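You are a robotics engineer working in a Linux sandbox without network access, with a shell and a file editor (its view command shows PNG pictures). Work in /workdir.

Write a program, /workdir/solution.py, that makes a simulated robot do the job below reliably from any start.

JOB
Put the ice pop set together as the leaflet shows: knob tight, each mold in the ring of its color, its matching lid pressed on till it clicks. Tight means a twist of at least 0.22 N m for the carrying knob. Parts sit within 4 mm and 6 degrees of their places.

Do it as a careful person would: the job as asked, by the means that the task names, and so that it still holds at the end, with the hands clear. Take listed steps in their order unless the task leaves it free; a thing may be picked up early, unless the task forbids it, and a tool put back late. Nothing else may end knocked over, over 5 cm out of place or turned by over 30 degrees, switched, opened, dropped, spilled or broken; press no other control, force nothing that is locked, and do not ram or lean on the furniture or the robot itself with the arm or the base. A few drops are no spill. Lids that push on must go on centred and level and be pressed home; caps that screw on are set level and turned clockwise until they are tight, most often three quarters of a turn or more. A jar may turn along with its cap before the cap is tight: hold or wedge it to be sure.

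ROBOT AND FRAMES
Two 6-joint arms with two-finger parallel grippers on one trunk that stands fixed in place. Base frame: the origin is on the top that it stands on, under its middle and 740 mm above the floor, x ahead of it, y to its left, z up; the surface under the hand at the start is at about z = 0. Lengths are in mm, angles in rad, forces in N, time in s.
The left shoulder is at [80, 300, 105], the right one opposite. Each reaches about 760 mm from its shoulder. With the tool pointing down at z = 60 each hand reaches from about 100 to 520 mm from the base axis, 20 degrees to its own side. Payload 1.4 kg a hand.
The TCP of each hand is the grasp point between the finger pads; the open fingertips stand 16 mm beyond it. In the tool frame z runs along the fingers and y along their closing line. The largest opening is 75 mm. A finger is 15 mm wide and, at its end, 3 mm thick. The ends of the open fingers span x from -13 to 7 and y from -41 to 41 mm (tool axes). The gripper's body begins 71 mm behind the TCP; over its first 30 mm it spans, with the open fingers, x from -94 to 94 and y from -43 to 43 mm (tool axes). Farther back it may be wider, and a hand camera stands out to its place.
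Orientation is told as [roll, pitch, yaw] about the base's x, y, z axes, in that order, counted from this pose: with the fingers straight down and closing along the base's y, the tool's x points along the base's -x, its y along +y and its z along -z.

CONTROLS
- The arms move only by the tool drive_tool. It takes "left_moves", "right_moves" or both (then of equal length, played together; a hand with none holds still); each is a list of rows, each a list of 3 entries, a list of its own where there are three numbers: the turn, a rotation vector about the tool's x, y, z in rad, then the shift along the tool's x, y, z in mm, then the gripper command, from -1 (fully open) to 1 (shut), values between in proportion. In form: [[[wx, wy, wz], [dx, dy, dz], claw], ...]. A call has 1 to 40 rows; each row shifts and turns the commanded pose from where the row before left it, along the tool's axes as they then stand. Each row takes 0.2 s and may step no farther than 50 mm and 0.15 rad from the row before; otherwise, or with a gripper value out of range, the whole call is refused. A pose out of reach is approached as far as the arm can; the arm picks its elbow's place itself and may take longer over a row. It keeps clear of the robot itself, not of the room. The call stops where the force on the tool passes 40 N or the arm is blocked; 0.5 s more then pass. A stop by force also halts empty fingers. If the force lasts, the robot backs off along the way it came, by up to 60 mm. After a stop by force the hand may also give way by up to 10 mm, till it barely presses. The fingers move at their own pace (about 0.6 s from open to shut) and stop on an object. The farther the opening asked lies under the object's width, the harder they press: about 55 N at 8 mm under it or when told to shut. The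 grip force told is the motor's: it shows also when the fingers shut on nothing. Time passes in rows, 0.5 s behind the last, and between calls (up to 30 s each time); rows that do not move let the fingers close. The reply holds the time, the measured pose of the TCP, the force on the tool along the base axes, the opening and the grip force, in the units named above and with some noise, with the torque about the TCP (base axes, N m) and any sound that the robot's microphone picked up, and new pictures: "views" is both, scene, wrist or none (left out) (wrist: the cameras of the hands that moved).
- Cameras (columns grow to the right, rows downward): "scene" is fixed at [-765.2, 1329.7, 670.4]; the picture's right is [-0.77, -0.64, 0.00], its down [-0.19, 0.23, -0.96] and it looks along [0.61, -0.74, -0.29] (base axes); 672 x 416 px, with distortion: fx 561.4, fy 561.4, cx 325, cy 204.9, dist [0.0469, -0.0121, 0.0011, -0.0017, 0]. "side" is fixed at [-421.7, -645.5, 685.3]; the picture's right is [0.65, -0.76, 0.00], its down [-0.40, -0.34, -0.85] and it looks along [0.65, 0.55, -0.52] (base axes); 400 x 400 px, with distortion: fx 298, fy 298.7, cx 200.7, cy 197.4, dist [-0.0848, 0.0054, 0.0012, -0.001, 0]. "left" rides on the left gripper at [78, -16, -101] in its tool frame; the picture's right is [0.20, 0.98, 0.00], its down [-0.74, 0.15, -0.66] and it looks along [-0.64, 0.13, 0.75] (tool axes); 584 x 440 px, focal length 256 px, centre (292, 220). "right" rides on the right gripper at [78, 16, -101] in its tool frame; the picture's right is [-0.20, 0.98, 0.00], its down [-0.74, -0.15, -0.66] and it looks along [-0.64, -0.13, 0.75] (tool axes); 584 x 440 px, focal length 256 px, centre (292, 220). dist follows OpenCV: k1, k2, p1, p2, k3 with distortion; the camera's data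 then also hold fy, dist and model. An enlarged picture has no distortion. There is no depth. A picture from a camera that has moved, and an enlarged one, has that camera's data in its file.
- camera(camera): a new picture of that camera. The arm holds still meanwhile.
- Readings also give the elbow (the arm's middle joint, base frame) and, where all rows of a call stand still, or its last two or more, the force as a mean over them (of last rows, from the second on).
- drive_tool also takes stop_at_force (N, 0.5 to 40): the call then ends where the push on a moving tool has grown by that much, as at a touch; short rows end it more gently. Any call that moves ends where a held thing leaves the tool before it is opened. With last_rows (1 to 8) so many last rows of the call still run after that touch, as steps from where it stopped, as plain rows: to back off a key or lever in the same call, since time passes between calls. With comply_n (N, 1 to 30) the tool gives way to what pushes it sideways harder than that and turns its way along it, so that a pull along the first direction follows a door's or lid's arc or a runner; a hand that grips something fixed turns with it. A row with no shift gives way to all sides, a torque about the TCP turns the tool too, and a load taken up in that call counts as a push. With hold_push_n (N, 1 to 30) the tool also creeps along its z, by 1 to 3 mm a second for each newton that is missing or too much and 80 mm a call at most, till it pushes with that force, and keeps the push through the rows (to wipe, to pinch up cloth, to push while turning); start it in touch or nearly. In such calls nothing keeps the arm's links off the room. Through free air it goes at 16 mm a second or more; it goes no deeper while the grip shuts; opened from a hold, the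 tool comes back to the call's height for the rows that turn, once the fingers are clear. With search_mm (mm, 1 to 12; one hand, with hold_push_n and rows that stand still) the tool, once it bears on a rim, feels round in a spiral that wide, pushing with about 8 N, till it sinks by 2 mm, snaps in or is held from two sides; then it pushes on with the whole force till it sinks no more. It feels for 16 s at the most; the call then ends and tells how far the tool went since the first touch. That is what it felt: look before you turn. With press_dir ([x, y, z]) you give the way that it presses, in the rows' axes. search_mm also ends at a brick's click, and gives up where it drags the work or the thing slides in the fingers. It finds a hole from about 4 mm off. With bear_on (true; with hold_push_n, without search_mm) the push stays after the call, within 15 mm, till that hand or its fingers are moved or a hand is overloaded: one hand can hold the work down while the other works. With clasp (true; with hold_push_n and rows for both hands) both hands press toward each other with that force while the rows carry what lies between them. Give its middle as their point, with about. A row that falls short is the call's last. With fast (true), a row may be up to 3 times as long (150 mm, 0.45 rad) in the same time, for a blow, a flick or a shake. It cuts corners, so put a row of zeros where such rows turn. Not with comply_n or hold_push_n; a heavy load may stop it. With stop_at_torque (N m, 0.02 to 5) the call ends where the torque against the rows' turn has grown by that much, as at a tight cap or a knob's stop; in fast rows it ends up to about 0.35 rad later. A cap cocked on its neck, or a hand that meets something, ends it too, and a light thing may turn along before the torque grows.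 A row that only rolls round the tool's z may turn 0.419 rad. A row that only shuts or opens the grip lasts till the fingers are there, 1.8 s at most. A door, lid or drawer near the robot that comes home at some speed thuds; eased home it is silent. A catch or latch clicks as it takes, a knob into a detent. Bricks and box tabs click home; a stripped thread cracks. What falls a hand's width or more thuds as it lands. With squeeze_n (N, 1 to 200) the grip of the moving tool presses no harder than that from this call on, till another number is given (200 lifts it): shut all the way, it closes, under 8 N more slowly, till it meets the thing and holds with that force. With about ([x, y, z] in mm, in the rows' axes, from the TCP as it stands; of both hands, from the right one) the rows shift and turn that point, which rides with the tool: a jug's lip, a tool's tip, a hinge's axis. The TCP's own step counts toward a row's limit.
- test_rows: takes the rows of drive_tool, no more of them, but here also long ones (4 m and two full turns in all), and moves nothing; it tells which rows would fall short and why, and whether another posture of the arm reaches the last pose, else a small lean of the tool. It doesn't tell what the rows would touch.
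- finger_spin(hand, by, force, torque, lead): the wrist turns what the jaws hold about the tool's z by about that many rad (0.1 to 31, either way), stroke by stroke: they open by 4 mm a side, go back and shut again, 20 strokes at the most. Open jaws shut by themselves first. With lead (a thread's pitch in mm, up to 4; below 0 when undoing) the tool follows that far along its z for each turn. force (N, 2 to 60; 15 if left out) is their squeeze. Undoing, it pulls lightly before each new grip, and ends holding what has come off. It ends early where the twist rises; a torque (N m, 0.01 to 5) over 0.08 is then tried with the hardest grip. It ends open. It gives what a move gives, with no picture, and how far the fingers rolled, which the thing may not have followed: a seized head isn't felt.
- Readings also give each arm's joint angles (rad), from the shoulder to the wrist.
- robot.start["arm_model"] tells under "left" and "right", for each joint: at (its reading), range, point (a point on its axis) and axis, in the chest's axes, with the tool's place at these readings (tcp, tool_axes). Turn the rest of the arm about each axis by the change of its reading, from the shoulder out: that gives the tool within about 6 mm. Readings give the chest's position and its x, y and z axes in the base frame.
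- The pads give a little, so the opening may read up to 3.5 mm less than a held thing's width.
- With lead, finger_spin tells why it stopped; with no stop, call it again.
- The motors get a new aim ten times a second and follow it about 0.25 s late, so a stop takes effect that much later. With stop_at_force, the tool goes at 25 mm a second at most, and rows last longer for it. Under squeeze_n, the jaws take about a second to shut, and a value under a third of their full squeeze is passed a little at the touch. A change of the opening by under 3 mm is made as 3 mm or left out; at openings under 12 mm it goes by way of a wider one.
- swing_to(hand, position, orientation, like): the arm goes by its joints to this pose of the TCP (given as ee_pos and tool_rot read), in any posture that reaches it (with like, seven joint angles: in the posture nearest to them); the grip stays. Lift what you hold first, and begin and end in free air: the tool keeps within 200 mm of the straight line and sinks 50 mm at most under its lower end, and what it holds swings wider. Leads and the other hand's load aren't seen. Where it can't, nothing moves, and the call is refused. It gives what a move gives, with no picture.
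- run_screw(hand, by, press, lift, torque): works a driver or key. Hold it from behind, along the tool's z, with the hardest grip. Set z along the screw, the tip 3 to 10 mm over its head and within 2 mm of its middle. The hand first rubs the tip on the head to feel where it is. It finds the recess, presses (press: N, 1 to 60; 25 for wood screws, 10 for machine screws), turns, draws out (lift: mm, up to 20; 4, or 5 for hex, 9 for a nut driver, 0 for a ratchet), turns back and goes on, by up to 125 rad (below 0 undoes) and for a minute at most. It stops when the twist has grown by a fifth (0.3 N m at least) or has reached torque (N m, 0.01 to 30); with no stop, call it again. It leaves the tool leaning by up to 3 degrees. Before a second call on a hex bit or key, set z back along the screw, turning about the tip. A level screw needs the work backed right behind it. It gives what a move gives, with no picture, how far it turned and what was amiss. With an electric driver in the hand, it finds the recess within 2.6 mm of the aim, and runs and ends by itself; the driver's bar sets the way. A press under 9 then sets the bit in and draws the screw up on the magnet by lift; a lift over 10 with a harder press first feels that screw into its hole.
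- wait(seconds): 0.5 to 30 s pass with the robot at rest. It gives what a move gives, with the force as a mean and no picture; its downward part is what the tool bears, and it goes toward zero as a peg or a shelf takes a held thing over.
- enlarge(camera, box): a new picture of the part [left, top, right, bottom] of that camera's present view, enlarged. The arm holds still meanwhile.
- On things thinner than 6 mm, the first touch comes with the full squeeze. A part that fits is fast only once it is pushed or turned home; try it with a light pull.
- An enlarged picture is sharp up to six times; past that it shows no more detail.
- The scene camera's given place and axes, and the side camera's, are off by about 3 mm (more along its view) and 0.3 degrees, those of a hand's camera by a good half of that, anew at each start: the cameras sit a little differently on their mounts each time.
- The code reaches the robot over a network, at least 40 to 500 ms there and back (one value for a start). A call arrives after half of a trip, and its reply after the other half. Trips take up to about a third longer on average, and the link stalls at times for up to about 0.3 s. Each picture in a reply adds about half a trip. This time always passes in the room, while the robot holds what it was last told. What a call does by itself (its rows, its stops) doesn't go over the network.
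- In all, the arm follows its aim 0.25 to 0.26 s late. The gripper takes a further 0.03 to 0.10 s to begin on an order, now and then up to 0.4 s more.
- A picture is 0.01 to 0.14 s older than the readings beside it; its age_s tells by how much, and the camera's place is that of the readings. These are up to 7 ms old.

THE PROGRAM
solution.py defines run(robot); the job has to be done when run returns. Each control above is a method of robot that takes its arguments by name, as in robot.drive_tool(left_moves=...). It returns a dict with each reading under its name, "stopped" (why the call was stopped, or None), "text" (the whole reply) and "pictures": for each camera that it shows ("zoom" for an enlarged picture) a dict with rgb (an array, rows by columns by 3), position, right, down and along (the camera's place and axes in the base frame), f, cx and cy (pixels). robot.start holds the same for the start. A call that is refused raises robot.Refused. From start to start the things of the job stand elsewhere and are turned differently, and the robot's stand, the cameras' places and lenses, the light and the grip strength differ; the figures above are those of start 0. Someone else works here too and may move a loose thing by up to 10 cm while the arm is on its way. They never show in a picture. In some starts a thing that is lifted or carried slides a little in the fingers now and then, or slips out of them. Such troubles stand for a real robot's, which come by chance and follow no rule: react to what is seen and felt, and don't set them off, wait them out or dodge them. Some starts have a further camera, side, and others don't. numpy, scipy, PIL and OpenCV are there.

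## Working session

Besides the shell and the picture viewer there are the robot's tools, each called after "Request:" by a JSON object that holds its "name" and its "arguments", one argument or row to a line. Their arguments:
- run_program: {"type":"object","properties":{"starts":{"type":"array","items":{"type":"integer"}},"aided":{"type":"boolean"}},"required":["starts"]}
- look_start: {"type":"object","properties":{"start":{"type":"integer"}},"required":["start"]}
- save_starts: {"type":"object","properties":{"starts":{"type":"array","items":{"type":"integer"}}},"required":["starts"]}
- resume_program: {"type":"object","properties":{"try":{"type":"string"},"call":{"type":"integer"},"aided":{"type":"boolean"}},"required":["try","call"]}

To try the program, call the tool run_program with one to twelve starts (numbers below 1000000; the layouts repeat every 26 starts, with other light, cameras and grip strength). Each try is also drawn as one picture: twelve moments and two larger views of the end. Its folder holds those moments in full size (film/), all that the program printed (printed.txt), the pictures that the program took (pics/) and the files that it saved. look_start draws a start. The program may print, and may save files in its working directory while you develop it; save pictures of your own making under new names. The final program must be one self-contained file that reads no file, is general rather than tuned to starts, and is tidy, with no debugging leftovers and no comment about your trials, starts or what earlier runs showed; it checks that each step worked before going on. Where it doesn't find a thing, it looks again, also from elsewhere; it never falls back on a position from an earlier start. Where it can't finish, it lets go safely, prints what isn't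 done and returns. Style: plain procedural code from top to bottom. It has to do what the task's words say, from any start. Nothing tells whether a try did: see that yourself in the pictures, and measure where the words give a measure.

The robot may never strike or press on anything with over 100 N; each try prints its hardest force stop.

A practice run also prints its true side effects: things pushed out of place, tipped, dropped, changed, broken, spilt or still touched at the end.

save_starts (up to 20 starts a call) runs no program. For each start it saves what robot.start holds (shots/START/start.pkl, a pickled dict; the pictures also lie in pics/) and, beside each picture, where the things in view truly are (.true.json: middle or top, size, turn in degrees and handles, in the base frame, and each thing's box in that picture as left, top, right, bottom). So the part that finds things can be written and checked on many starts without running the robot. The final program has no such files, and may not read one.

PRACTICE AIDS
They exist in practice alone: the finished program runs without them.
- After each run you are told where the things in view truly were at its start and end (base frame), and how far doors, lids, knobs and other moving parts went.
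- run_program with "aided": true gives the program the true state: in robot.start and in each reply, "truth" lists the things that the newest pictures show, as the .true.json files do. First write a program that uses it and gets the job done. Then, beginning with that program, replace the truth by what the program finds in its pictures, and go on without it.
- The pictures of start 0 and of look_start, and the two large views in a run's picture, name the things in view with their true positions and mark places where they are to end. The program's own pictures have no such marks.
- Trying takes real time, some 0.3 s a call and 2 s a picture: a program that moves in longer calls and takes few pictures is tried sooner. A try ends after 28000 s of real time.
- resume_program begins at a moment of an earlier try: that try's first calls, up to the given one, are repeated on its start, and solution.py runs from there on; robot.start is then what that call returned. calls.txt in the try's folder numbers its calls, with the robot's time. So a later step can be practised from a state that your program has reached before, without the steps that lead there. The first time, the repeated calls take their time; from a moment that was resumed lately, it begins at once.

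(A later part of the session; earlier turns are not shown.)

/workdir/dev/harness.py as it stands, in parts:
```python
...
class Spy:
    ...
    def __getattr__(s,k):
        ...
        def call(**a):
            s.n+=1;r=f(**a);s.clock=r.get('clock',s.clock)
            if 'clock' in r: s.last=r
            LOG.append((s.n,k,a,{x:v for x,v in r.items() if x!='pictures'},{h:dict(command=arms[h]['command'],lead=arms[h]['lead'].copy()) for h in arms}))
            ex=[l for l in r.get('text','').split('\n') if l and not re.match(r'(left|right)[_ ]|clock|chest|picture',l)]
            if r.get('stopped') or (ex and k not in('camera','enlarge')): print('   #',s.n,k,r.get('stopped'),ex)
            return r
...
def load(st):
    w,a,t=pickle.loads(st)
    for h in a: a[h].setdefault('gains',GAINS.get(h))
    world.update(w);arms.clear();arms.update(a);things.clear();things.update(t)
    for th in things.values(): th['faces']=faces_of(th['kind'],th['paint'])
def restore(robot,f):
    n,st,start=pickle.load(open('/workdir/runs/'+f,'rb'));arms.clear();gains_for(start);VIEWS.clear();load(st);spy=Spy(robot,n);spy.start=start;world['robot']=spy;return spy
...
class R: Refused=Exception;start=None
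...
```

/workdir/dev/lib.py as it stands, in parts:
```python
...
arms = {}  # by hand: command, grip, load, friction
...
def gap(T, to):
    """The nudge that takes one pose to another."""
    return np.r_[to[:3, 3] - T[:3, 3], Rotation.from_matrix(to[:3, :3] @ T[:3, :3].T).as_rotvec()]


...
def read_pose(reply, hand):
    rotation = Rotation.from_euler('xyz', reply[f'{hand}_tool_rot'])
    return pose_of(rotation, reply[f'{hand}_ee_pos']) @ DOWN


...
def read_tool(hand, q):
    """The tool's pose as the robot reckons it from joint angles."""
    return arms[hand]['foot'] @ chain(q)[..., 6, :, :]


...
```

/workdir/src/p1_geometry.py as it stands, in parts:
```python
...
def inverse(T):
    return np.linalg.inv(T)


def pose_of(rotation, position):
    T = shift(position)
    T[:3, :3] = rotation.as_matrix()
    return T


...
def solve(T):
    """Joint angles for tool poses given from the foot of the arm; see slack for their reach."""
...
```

```bash
cd /workdir && sed -i "s/clock|chest|picture/clock|chest|picture|stops so far|stopped in/" dev/harness.py; grep -v "None \['stops so far: [0-9]*'\]" runs/022_start4/printed.txt | cut -c1-420
```

```text
carrier right lean 15 False 0.45
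   39.0 [-2.14  0.14 -1.78  0.   -0.01  0.01]
      look True [ 3.38 47.81  0.01]
      look True [ 1.41 20.6   0.01]
      look True [ 0.12 -0.09  0.  ]
   ['stand', 'carrier', 'red mold', 'yellow lid'] [0.21 0.1  0.  ]
== checkpoint carrier call 53 clock 82.8
red mold right lean 30 False 0.25
   38.1 [-1.51  0.38 -2.    0.   -0.04  0.  ]
      look True [ 1.74 67.59  0.01]
      look True [ 1.57 14.44  0.01]
      look True [0.75 0.19 0.04]
   ['carrier', 'red mold', 'holder', 'orange lid'] [1.8  1.45 0.  ]
  tied [0.27 0.12 0.  ]
== checkpoint red_mold call 74 clock 112.4
red lid left lean 98 [  0.82   0.47   0.32 163.95 256.3    2.6 ] 4.47
   14.2 [ 0.01  0.12 -0.04 -0.    0.01 -0.  ]
red lid left lean 53 False 1.09
   14.4 [-0.62 -0.38 -0.93  0.02  0.01 -0.01]
      look True [ 4.59 64.69  0.01]
      look True [ 4.17 15.65  0.01]
      look True [1.06 2.56 0.01]
== checkpoint on_red_lid call 114 clock 189.0
   # 116 drive_tool None ['heard: snap']
   # 117 drive_tool stopped in row 3 (left hand): the arm was blocked; the commanded pose is now the measured one ['stops so far: 1', 'stopped in row 3 (left hand): the arm was blocked; the commanded pose is now the measured one']
   # 118 drive_tool stopped in row 7 (left hand): the arm was blocked; the commanded pose is now the measured one ['stops so far: 2', 'stopped in row 7 (left hand): the arm was blocked; the commanded pose is now the measured one']
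   # 119 drive_tool stopped in row 8 (left hand): the arm was blocked; the commanded pose is now the measured one ['stops so far: 3', 'stopped in row 8 (left hand): the arm was blocked; the commanded pose is now the measured one']
   click False [([0.2, -0.5, -1.2], 146.3), ([1.7, -0.2, 8.2], 142.8), ([-0.5, 0.8, 12.3], 139.1), ([-0.5, -1.5, 1.7], 144.3), ([0.3, -0.3, 0.7], 145.1), ([-0.4, 1.7, 1.4], 143.1)] [11.63 -1.09  0.01]
   [4.96 1.02 0.08]
   ['stand', 'carrier', 'red mold', 'red lid'] [1.13 1.3  0.02]
== checkpoint red_lid call 124 clock 203.4
orange mold right lean 15 False 0.19
   37.4 [-0.22  0.24 -1.7   0.03 -0.02 -0.01]
      look True [ 3.99 65.98  0.01]
      look True [ 2.53 10.19  0.01]
      look False [ 1.17 -0.53  0.  ]
   ['carrier', 'orange mold', 'red lid', 'orange lid'] [1.71 2.22 0.01]
  tied [0.84 0.1  0.  ]
== checkpoint orange_mold call 151 clock 245.4
orange lid left lean 53 False 1.09
   14.4 [-0.73 -0.24 -0.05  0.02 -0.   -0.02]
      look True [ 3.98 65.26  0.01]
      look False [ 1.68 16.2   0.01]
      look False [2.46 2.72 0.  ]
== checkpoint on_orange_lid call 174 clock 288.7
   # 177 drive_tool stopped in row 3 (left hand): the arm was blocked; the commanded pose is now the measured one ['stops so far: 4', 'stopped in row 3 (left hand): the arm was blocked; the commanded pose is now the measured one']
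   # 178 drive_tool stopped in row 7 (left hand): the arm was blocked (hand on something outside); the commanded pose is now the measured one ['heard: snap', 'stops so far: 5', 'stopped in row 7 (left hand): the arm was blocked (hand on something outside); the commanded pose is now the measured one']
   # 179 drive_tool stopped in row 8 (left hand): the arm was blocked (hand on something outside); the commanded pose is now the measured one ['stops so far: 6', 'stopped in row 8 (left hand): the arm was blocked (hand on something outside); the commanded pose is now the measured one']
   click False [([-0.4, 0.1, 0.1], 148.0), ([0.8, -0.4, 7.5], 144.1), ([-1.1, 1.8, 12.7], 140.8), ([0.0, 0.1, 1.2], 149.1), ([0.8, 1.4, 0.2], 145.6), ([-0.2, 0.0, 0.8], 146.0)] [14.16  0.23  0.03]
   [7.85 1.55 0.14]
   ['carrier', 'red lid', 'orange lid'] [4.09 3.23 0.1 ]
== checkpoint orange_lid call 184 clock 303.0
yellow mold right lean 30 False 0.48
   38.6 [ 0.45  0.23  1.54 -0.   -0.04  0.  ]
      look True [ 2.83 66.96  0.01]
      look True [ 2.91 14.66  0.01]
      look True [ 0.72 -0.69  0.  ]
   ['carrier', 'red mold', 'orange mold', 'yellow mold', 'red lid', 'orange lid', 'yellow lid'] [2.59 1.31 0.01]
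  tied [ 1.13 -0.01  0.  ]
== checkpoint yellow_mold call 208 clock 345.8
yellow lid right lean 23 False 0.64
   13.9 [-0.81 -0.69  4.42  0.01 -0.06 -0.01]
      look True [ 3.59 70.27  0.02]
      look True [ 1.91 13.74  0.01]
      look True [2.03 3.4  0.01]
== checkpoint on_yellow_lid call 224 clock 372.4
   click False [([1.9, 0.2, 3.3], 138.7), ([-0.7, 0.0, 10.6], 137.5), ([0.8, 0.0, 14.7], 135.2), ([-0.2, 0.2, 20.3], 133.0), ([1.3, 0.3, 22.9], 128.8), ([1.4, 0.2, 28.1], 127.9)] [ 7.75 -8.16  0.05]
   [ 8.82 -8.36  0.06]
   # 232 drive_tool stopped in row 1 (right hand): the force on the tool passed its limit at 40 N (the readings are from after the stop); the commanded pose is now the measured one ['stops so far: 7, the hardest at 40 N', 'stopped in row 1 (right hand): the force on the tool passed its limit at 40 N (the readings are from after the stop); the commanded pose is now the measured one']
   # 233 drive_tool None ['heard: snap', 'stops so far: 7, the hardest at 40 N']
   ['carrier', 'red lid', 'orange lid'] [ 7.63 -8.37  0.06]
== checkpoint yellow_lid call 234 clock 382.8
```

```bash
cd /workdir && python dev/rp.py 022_start4 224 230 234 174 180 184 2>&1 | cut -c1-700
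```

```text
[34, 40, 42, 45, 49, 53, 55, 63, 65, 67, 70, 74, 78, 84, 86, 93, 99, 102, 107, 114, 120, 124, 129, 135, 137, 140, 147, 151, 155, 161, 163, 167, 174, 180, 184, 189, 196, 198, 201, 204, 208, 210, 215, 217, 221, 224, 230, 234]
224 right yellow lid ['yellow lid: g0.86 s0.29 n31 o0 d[-0.6 -0.2  0.3]', 'stand: g0.96 s0.06 n23 o1 d[-0.5  1.2 -0. ]', 'carrier: g0.86 s0.34 n99 o1 d[-0.5  0.9  0.1]', 'red mold: g0.74 s0.21 n17 o2 d[ 0.2 -0.7 -0.2]', 'orange mold: g0.76 s0.28 n22 o0 d[-0.1  0.   0. ]', 'yellow mold: g0.81 s0.29 n26 o0 d[-0.1 -0.3  0. ]', 'red lid: g0.97 s0.50 n58 o3 d[-0.3  0.6  0.1]', 'orange lid: g0.90 s0.57 n62 o1 d[0.3 0.1 0.1]', 'knob: g1.04 s0.87 n43 o5 d[ 1.   0.7 -0.1]']
   stand [ 338.03 -167.8     0.35] 91.6 tilt 0.07 {'carrier': ([0.0, 0.1, 0.1], 0.0), 'red mold': ([-0.2, 0.4, -0.2], 0.2), 'orange mold': ([0.2, -0.7, -0.2], 0.1), 'yellow mold': ([-0.8, -1.8, 0.2], 0.1), 'red lid': ([0.9, -0.9, 0.8], 0.2), 'orange lid': ([0.2, -0.2, 1.1], 0.7), 'yellow lid': ([0.8, -2.2, 3.4], 0.3)}
230 right yellow lid ['yellow lid: g0.85 s0.27 n29 o2 d[-2.1 -0.6 -0.2]', 'stand: g0.04 s0.07 n1 o0 d[ 0.1 -0.2  0. ]', 'carrier: g0.10 s0.45 n16 o1 d[ 0.6 -0.5 -0. ]', 'red mold: g0.30 s0.30 n10 o1 d[-1.4  0.7  0. ]', 'orange mold: g0.33 s0.29 n10 o0 d[-0.1  0.2  0. ]', 'yellow mold: g0.43 s0.19 n9 o0 d[-0.1  0.5 -0. ]', 'red lid: g0.02 s0.44 n1 o0 d[-0.3  0.4  0. ]', 'orange lid: g0.10 s0.57 n7 o0 d[-0.6  0.3 -0. ]', 'knob: g0.02 s1.00 n1 o0 d[-0.1 -0.1  0. ]', 'knob: g0.42 s1.00 n20 o0 d[ 4.3 -6.5  0.1]', 'knob: g0.34 s1.00 n15 o0 d[ 0.2 -3.6  0.1]', 'knob: g0.23 s0.86 n10 o1 d[-6.3  4.6 -0.1]', 'knob: g0.51 s0.79 n22 o0 d[ 2.1 -1.8 -0. ]', 'knob: g0.30 s0.83 n13 o0 d[1.5 3.5 0. ]', 'knob
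   stand [ 338.06 -167.75    0.35] 91.6 tilt 0.07 {'carrier': ([0.0, 0.1, 0.1], 0.0), 'red mold': ([-0.2, 0.4, -0.2], 0.2), 'orange mold': ([0.2, -0.7, -0.2], 0.1), 'yellow mold': ([-0.8, -1.8, 0.2], 0.1), 'red lid': ([0.9, -0.9, 0.8], 0.2), 'orange lid': ([0.2, -0.2, 1.1], 0.7), 'yellow lid': ([-10.6, -6.5, -8.3], 3.6)}
234 right None ['stand: g0.91 s0.09 n31 o0 d[-0.1  0.2  0. ]', 'carrier: g0.80 s0.45 n122 o3 d[0.  0.1 0. ]', 'red mold: g0.74 s0.27 n17 o1 d[-0.6  0.1 -0. ]', 'orange mold: g0.68 s0.26 n15 o7 d[-0.7  1.2  0. ]', 'red lid: g0.98 s0.63 n53 o9 d[-1.1  0.8  0. ]', 'orange lid: g0.96 s0.60 n53 o9 d[-0.3  1.3 -0.1]', 'yellow lid: g0.22 s0.48 n9 o1 d[-1.1 -0.9  0.5]']
   stand [ 337.52 -166.89    0.35] 89.2 tilt 0.08 {'carrier': ([0.0, 0.1, 0.1], 0.0), 'red mold': ([-0.2, 0.5, -0.2], 0.2), 'orange mold': ([0.2, -0.6, -0.2], 0.1), 'yellow mold': ([-0.8, -1.7, 0.2], 0.1), 'red lid': ([0.8, -0.9, 0.8], 0.2), 'orange lid': ([0.3, 0.1, 1.0], 0.6), 'yellow lid': ([-9.8, -5.6, -8.3], 3.6)}
174 left orange lid ['orange lid: g0.59 s0.19 n19 o1 d[ 0.9 -0.5 -0. ]', 'orange lid: g0.50 s0.18 n15 o0 d[ 2.9 -2.7 -0.6]', 'orange lid: g0.36 s0.20 n12 o1 d[ 4.8 -6.2 -1.6]', 'orange lid: g0.38 s0.16 n10 o0 d[ 0.   1.1 -0.3]', 'orange lid: g0.19 s0.17 n6 o0 d[-0.6  0.8  1.6]', 'orange lid: g0.36 s0.16 n8 o1 d[-5.4  6.4 -3.3]', 'carrier: g1.10 s0.21 n76 o1 d[-0.9  0.6  0.1]', 'red mold: g1.00 s0.17 n25 o0 d[-0.4  0.  -0. ]', 'red lid: g0.91 s0.43 n62 o3 d[ 0.2 -0.5  0.5]']
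   stand [ 338.   -167.8     0.33] 91.6 tilt 0.09 {'carrier': ([0.0, 0.2, 0.2], 0.1), 'red mold': ([-0.0, 0.5, -0.2], 0.1), 'orange mold': ([-0.5, -0.7, 0.1], 0.1), 'red lid': ([1.3, -1.3, 0.6], 0.1), 'orange lid': ([-1.3, -2.2, 2.7], 0.1)}
180 left orange lid ['orange lid: g0.16 s0.19 n5 o1 d[ 0.1 -0.5  0.7]', 'orange lid: g0.63 s0.19 n19 o2 d[ 9.2 -8.2  2.2]', 'orange lid: g0.62 s0.19 n18 o5 d[ 6.5 -8.  -6.1]', 'orange lid: g0.59 s0.17 n19 o3 d[-8.9  3.2  2.7]', 'orange lid: g0.69 s0.18 n20 o1 d[-2.9  4.4 -0. ]', 'orange lid: g0.61 s0.17 n19 o2 d[ 4.4 -8.2 -4.7]', 'orange lid: g0.32 s0.18 n8 o0 d[-1.   2.4 -0.6]', 'carrier: g1.00 s0.32 n104 o6 d[-2.2  1.4 -0.5]', 'red mold: g0.86 s0.26 n32 o1 d[ 0.4 -0.3 -0. ]', 'red lid: g0.81 s0.47 n61 o2 d[ 0.5 -0.5 -0.3]']
   stand [ 336.28 -167.03    0.33] 92.8 tilt 0.1 {'carrier': ([-0.0, 0.2, 0.1], 0.1), 'red mold': ([0.0, 0.5, -0.2], 0.1), 'orange mold': ([-0.4, -0.7, 0.1], 0.1), 'red lid': ([1.4, -1.3, 0.6], 0.1), 'orange lid': ([-1.0, -2.0, 2.2], 8.2)}
184 left None ['carrier: g1.13 s0.29 n114 o7 d[ 3.5 -0.3  0.8]', 'red lid: g0.92 s0.59 n76 o1 d[ 0.6 -0.1  0.1]', 'orange lid: g0.65 s0.38 n30 o2 d[0.9 0.  1.6]']
   stand [ 339.51 -167.34    0.32] 92.1 tilt 0.1 {'carrier': ([-0.0, 0.2, 0.1], 0.1), 'red mold': ([0.0, 0.5, -0.2], 0.1), 'orange mold': ([-0.4, -0.7, 0.1], 0.1), 'red lid': ([1.4, -1.3, 0.6], 0.1), 'orange lid': ([-0.5, -1.8, 3.7], 6.0)}
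```

View /workdir/v/m.png

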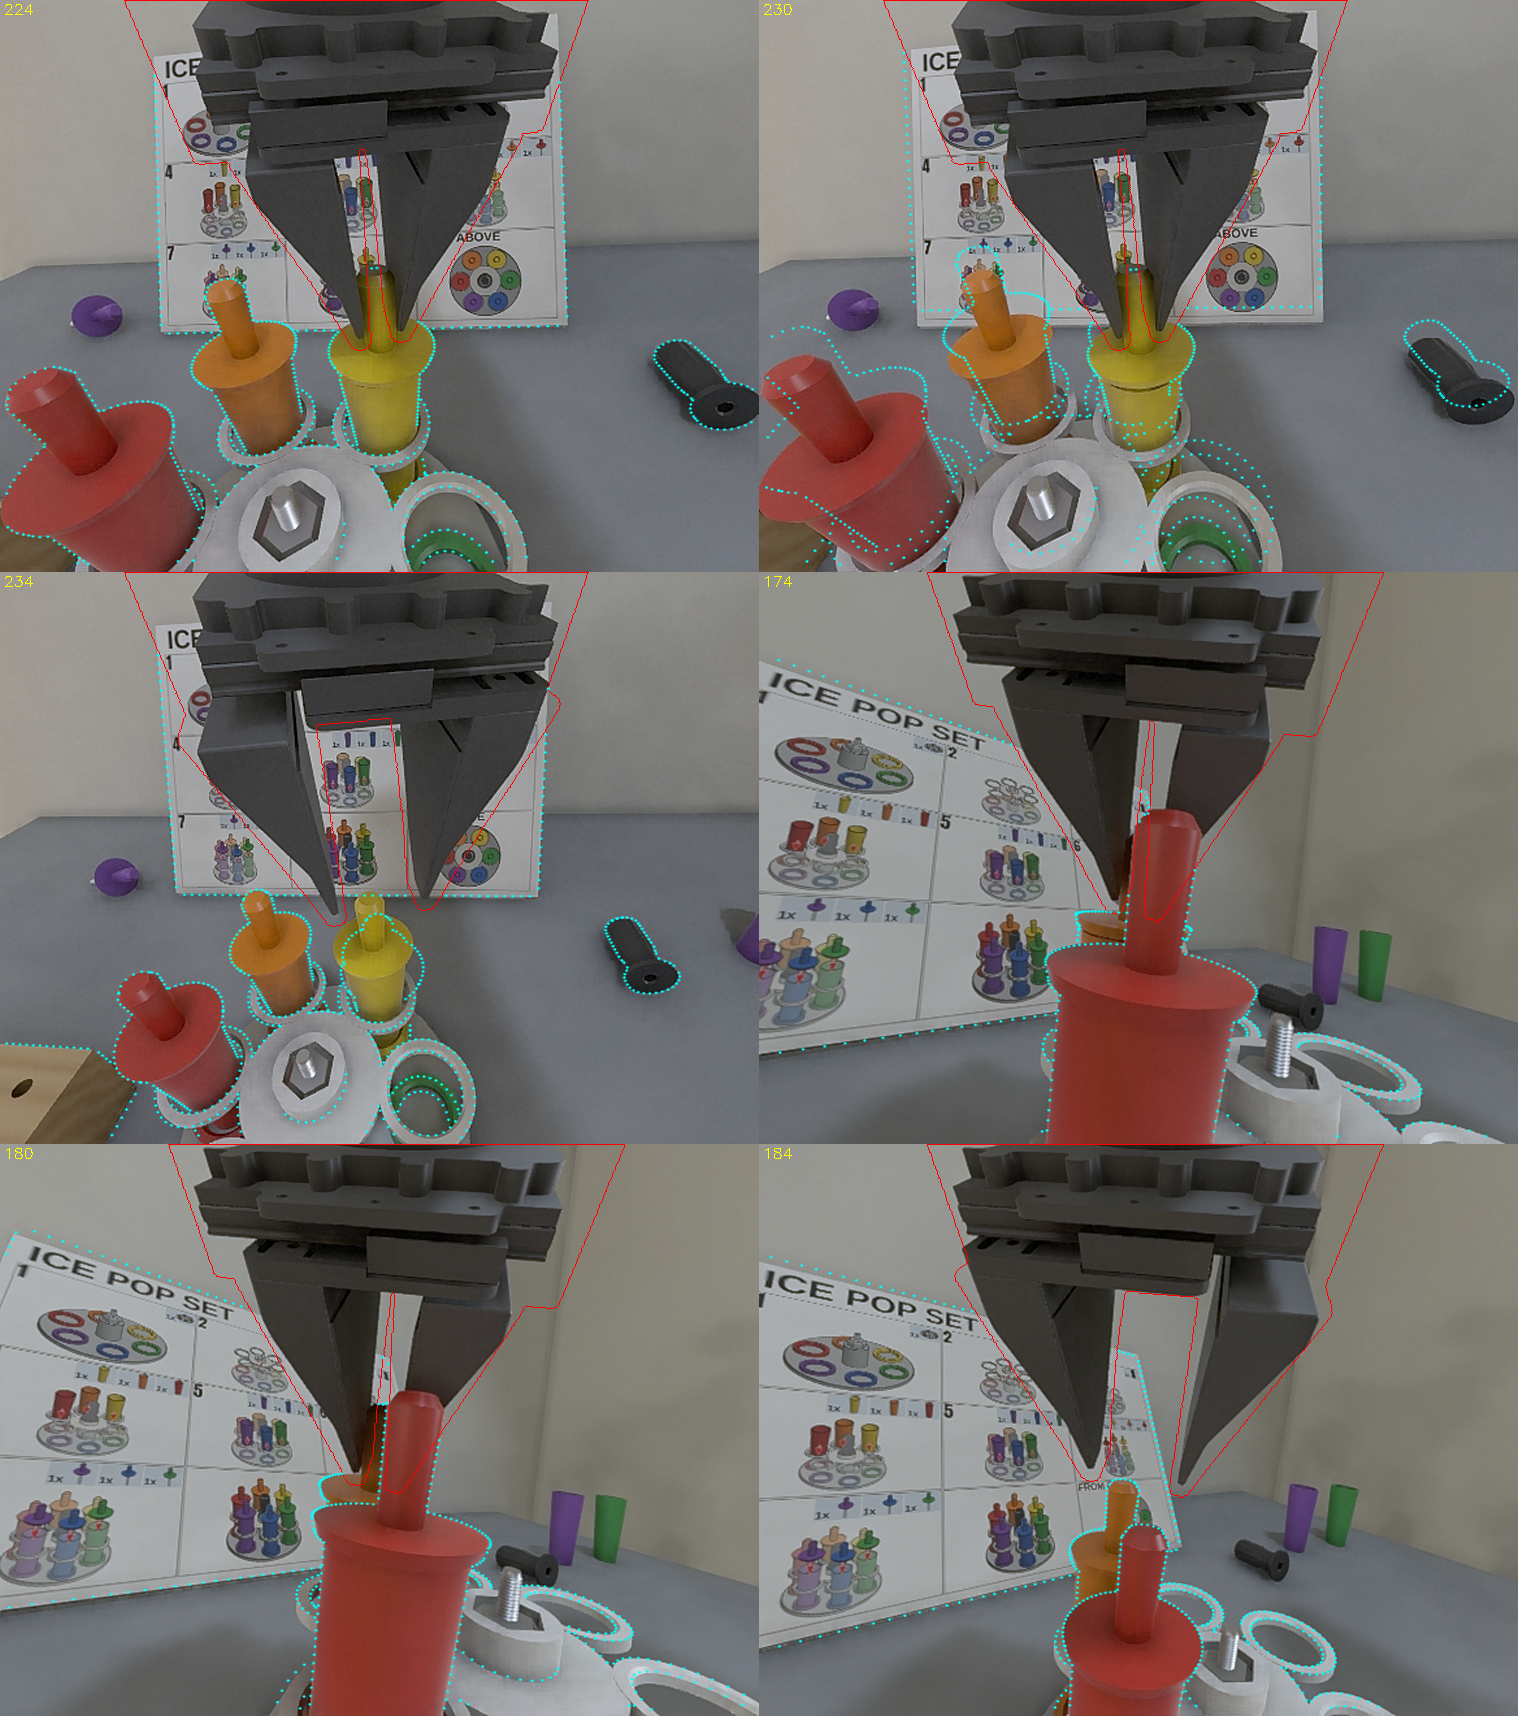

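```bash
cd /workdir && cat > dev/t28.py <<'E'
from harness import *
L,V=pickle.load(open('/workdir/runs/022_start4/log.pkl','rb'));restore(R(),'022_start4/ck_yellow_lid.pkl');L={l[0]:l for l in L}
for n in list(range(113,120))+list(range(175,180))+list(range(223,234)):
    k,what,a,r,st=L[n]
    if what!='drive_tool': continue
    h='left' if 'left_moves' in a else 'right';T=read_tool(h,st[h]['command']);rows=a[h+'_moves'];gs=[];M=read_pose(r,h)
    prev=[L[j][3] for j in range(n-1,n-4,-1) if L[j][1]=='drive_tool'][0];M0=read_pose(prev,h)
    for w,d,c in rows:
        T=T@pose_of(Rotation.from_rotvec(w),d);g=gap(M0,T);gs.append((round(float(np.linalg.norm(g[:3]))),round(float(np.linalg.norm(g[3:])),2)))
    q=solve(inverse(arms[h]['foot'])@M)
    print(n,h,len(rows),gs[-8:],'dq',solve(inverse(arms[h]['foot'])@T)-q,'F',r[h+'_wrist_force'],'M',r[h+'_wrist_torque'],(r['stopped'] or '')[:18],'snap' in r['text'],r['clock'])
E
python dev/t28.py
```

```text
113 left 6 [(6, 0.02), (9, 0.01), (12, 0.01), (15, 0.01), (17, 0.02), (18, 0.02)] dq [ 0.    0.01  0.01 -0.01  0.   -0.  ] F [0.2, -0.5, -1.2] M [0.02, 0.02, 0.05]  False 189.0
115 left 3 [(39, 0.12), (72, 0.23), (72, 0.23)] dq [-0.    0.05  0.05  0.12  0.01 -0.  ] F [1.7, -0.2, 8.2] M [0.0, 0.03, 0.01]  False 190.8
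116 left 3 [(93, 0.3), (118, 0.39), (118, 0.39)] dq [ 0.    0.09  0.06  0.23  0.01 -0.  ] F [-0.5, 0.8, 12.3] M [-0.08, 0.04, -0.04]  True 192.0
117 left 3 [(137, 0.47), (161, 0.55), (161, 0.55)] dq [-0.    0.12  0.09  0.36  0.01 -0.  ] F [-0.5, -1.5, 1.7] M [-0.04, -0.04, 0.0] stopped in row 3 ( False 193.9
118 left 7 [(35, 0.13), (71, 0.25), (106, 0.38), (141, 0.5), (177, 0.63), (212, 0.75), (212, 0.75)] dq [0.   0.17 0.11 0.46 0.02 0.  ] F [0.3, -0.3, 0.7] M [0.04, 0.0, 0.0] stopped in row 7 ( False 196.4
119 left 8 [(36, 0.13), (72, 0.26), (108, 0.39), (144, 0.52), (179, 0.66), (215, 0.79), (251, 0.92), (251, 0.92)] dq [0.   0.22 0.13 0.55 0.03 0.01] F [-0.4, 1.7, 1.4] M [0.15, 0.04, 0.05] stopped in row 8 ( False 198.9
175 left 3 [(40, 0.12), (74, 0.23), (74, 0.23)] dq [-0.    0.05  0.05  0.12 -0.01  0.  ] F [0.8, -0.4, 7.5] M [-0.03, -0.02, -0.01]  False 290.6
176 left 3 [(96, 0.3), (121, 0.39), (121, 0.39)] dq [ 0.    0.09  0.08  0.21 -0.02  0.  ] F [-1.1, 1.8, 12.7] M [-0.04, -0.03, -0.02]  False 291.9
177 left 3 [(142, 0.46), (166, 0.54), (166, 0.54)] dq [-0.    0.13  0.11  0.35 -0.04  0.  ] F [0.0, 0.1, 1.2] M [-0.02, 0.03, -0.01] stopped in row 3 ( False 293.6
178 left 7 [(37, 0.13), (74, 0.25), (112, 0.38), (149, 0.51), (186, 0.63), (223, 0.76), (223, 0.76)] dq [-0.    0.21  0.1   0.41 -0.05  0.  ] F [0.8, 1.4, 0.2] M [-0.12, -0.2, 0.06] stopped in row 7 ( True 296.2
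179 left 8 [(36, 0.13), (72, 0.25), (108, 0.38), (143, 0.51), (179, 0.63), (215, 0.76), (251, 0.89), (251, 0.89)] dq [-0.    0.25  0.13  0.51 -0.06  0.  ] F [-0.2, 0.0, 0.8] M [0.11, 0.03, 0.01] stopped in row 8 ( False 298.5
223 right 6 [(2, 0.01), (2, 0.01), (5, 0.01), (7, 0.02), (10, 0.02), (10, 0.02)] dq [ 0.   -0.01  0.02 -0.01 -0.    0.01] F [1.9, 0.2, 3.3] M [-0.03, 0.06, -0.01]  False 372.4
225 right 2 [(28, 0.1), (28, 0.1)] dq [0.   0.03 0.04 0.02 0.   0.  ] F [-0.7, 0.0, 10.6] M [-0.12, 0.04, 0.04]  False 374.1
226 right 2 [(44, 0.17), (44, 0.17)] dq [-0.    0.06  0.06  0.05  0.    0.  ] F [0.8, 0.0, 14.7] M [-0.02, 0.04, 0.02]  False 375.1
227 right 2 [(59, 0.24), (59, 0.24)] dq [-0.    0.08  0.08  0.07  0.    0.  ] F [-0.2, 0.2, 20.3] M [-0.03, 0.03, -0.03]  False 376.2
228 right 2 [(74, 0.3), (74, 0.3)] dq [-0.    0.09  0.1   0.09  0.    0.  ] F [1.3, 0.3, 22.9] M [0.01, -0.01, -0.02]  False 377.3
229 right 2 [(86, 0.36), (86, 0.36)] dq [-0.    0.12  0.12  0.13 -0.    0.01] F [1.4, 0.2, 28.1] M [0.06, -0.12, 0.04]  False 378.3
231 right 1 [(86, 0.36)] dq [-0.    0.12  0.12  0.13 -0.    0.  ] F [-0.6, 0.1, 29.1] M [0.02, -0.02, -0.01]  False 379.9
232 right 1 [(86, 0.36)] dq [-0.    0.11  0.11  0.11 -0.    0.01] F [-0.2, 0.4, 3.6] M [0.03, -0.03, 0.03] stopped in row 1 ( False 380.9
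233 right 6 [(6, 0.0), (16, 0.01), (32, 0.01), (49, 0.01), (61, 0.01), (65, 0.01)] dq [-0.   -0.01 -0.02 -0.01 -0.   -0.  ] F [-2.7, -0.2, -1.4] M [0.0, -0.03, 0.02]  True 382.8
```

```bash
cd /workdir && python - <<'E'
import pickle
L,V=pickle.load(open('/workdir/runs/022_start4/log.pkl','rb'));L={l[0]:l for l in L}
print(L[233][3].keys());print(L[233][3]['text']);print(L[234][3]);print(L[233][3].get('heard'))
E
```

```text
dict_keys(['stopped', 'text', 'clock', 'left_ee_pos', 'left_tool_rot', 'left_wrist_force', 'left_wrist_torque', 'left_opening', 'left_finger_force', 'left_joint angles', 'left_elbow', 'right_ee_pos', 'right_tool_rot', 'right_wrist_force', 'right_wrist_torque', 'right_opening', 'right_finger_force', 'right_joint angles', 'right_elbow', "right joints allow a turn about the tool's z of", 'chest position', 'chest axes', 'heard', 'stops so far'])
clock: 382.8
left_ee_pos: [229.0, 299.4, 284.3]
left_tool_rot: [-0.003, -0.64, 0.0]
left_wrist_force: [-0.7, 0.4, 0.5]
left_wrist_torque: [0.02, 0.0, 0.03]
left_opening: 0.0
left_finger_force: 26.7
left_joint angles: [-0.002, -0.564, 0.0, 1.607, 1.457, 1.566, -0.002]
left_elbow: [-61.0, 299.9, 328.0]
right_ee_pos: [371.2, -209.5, 181.8]
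right_tool_rot: [0.004, -0.218, 0.3]
right_wrist_force: [-2.7, -0.2, -1.4]
right_wrist_torque: [0.0, -0.03, 0.02]
right_opening: 35.2
right_finger_force: 0.2
right_joint angles: [0.281, 0.192, 0.0, 1.37, 1.361, 1.562, -0.017]
right_elbow: [127.9, -280.0, 364.1]
right joints allow a turn about the tool's z of: [2.094, -2.094]
chest position: [0.0, -0.1, 104.9]
chest axes: [[1.0, 0.0, 0.0], [0.0, 1.0, 0.0], [0.0, 0.0, 1.0]]
heard: snap
stops so far: 7, the hardest at 40 N
{'stopped': None, 'text': 'taken', 'taken': ''}
snap
```

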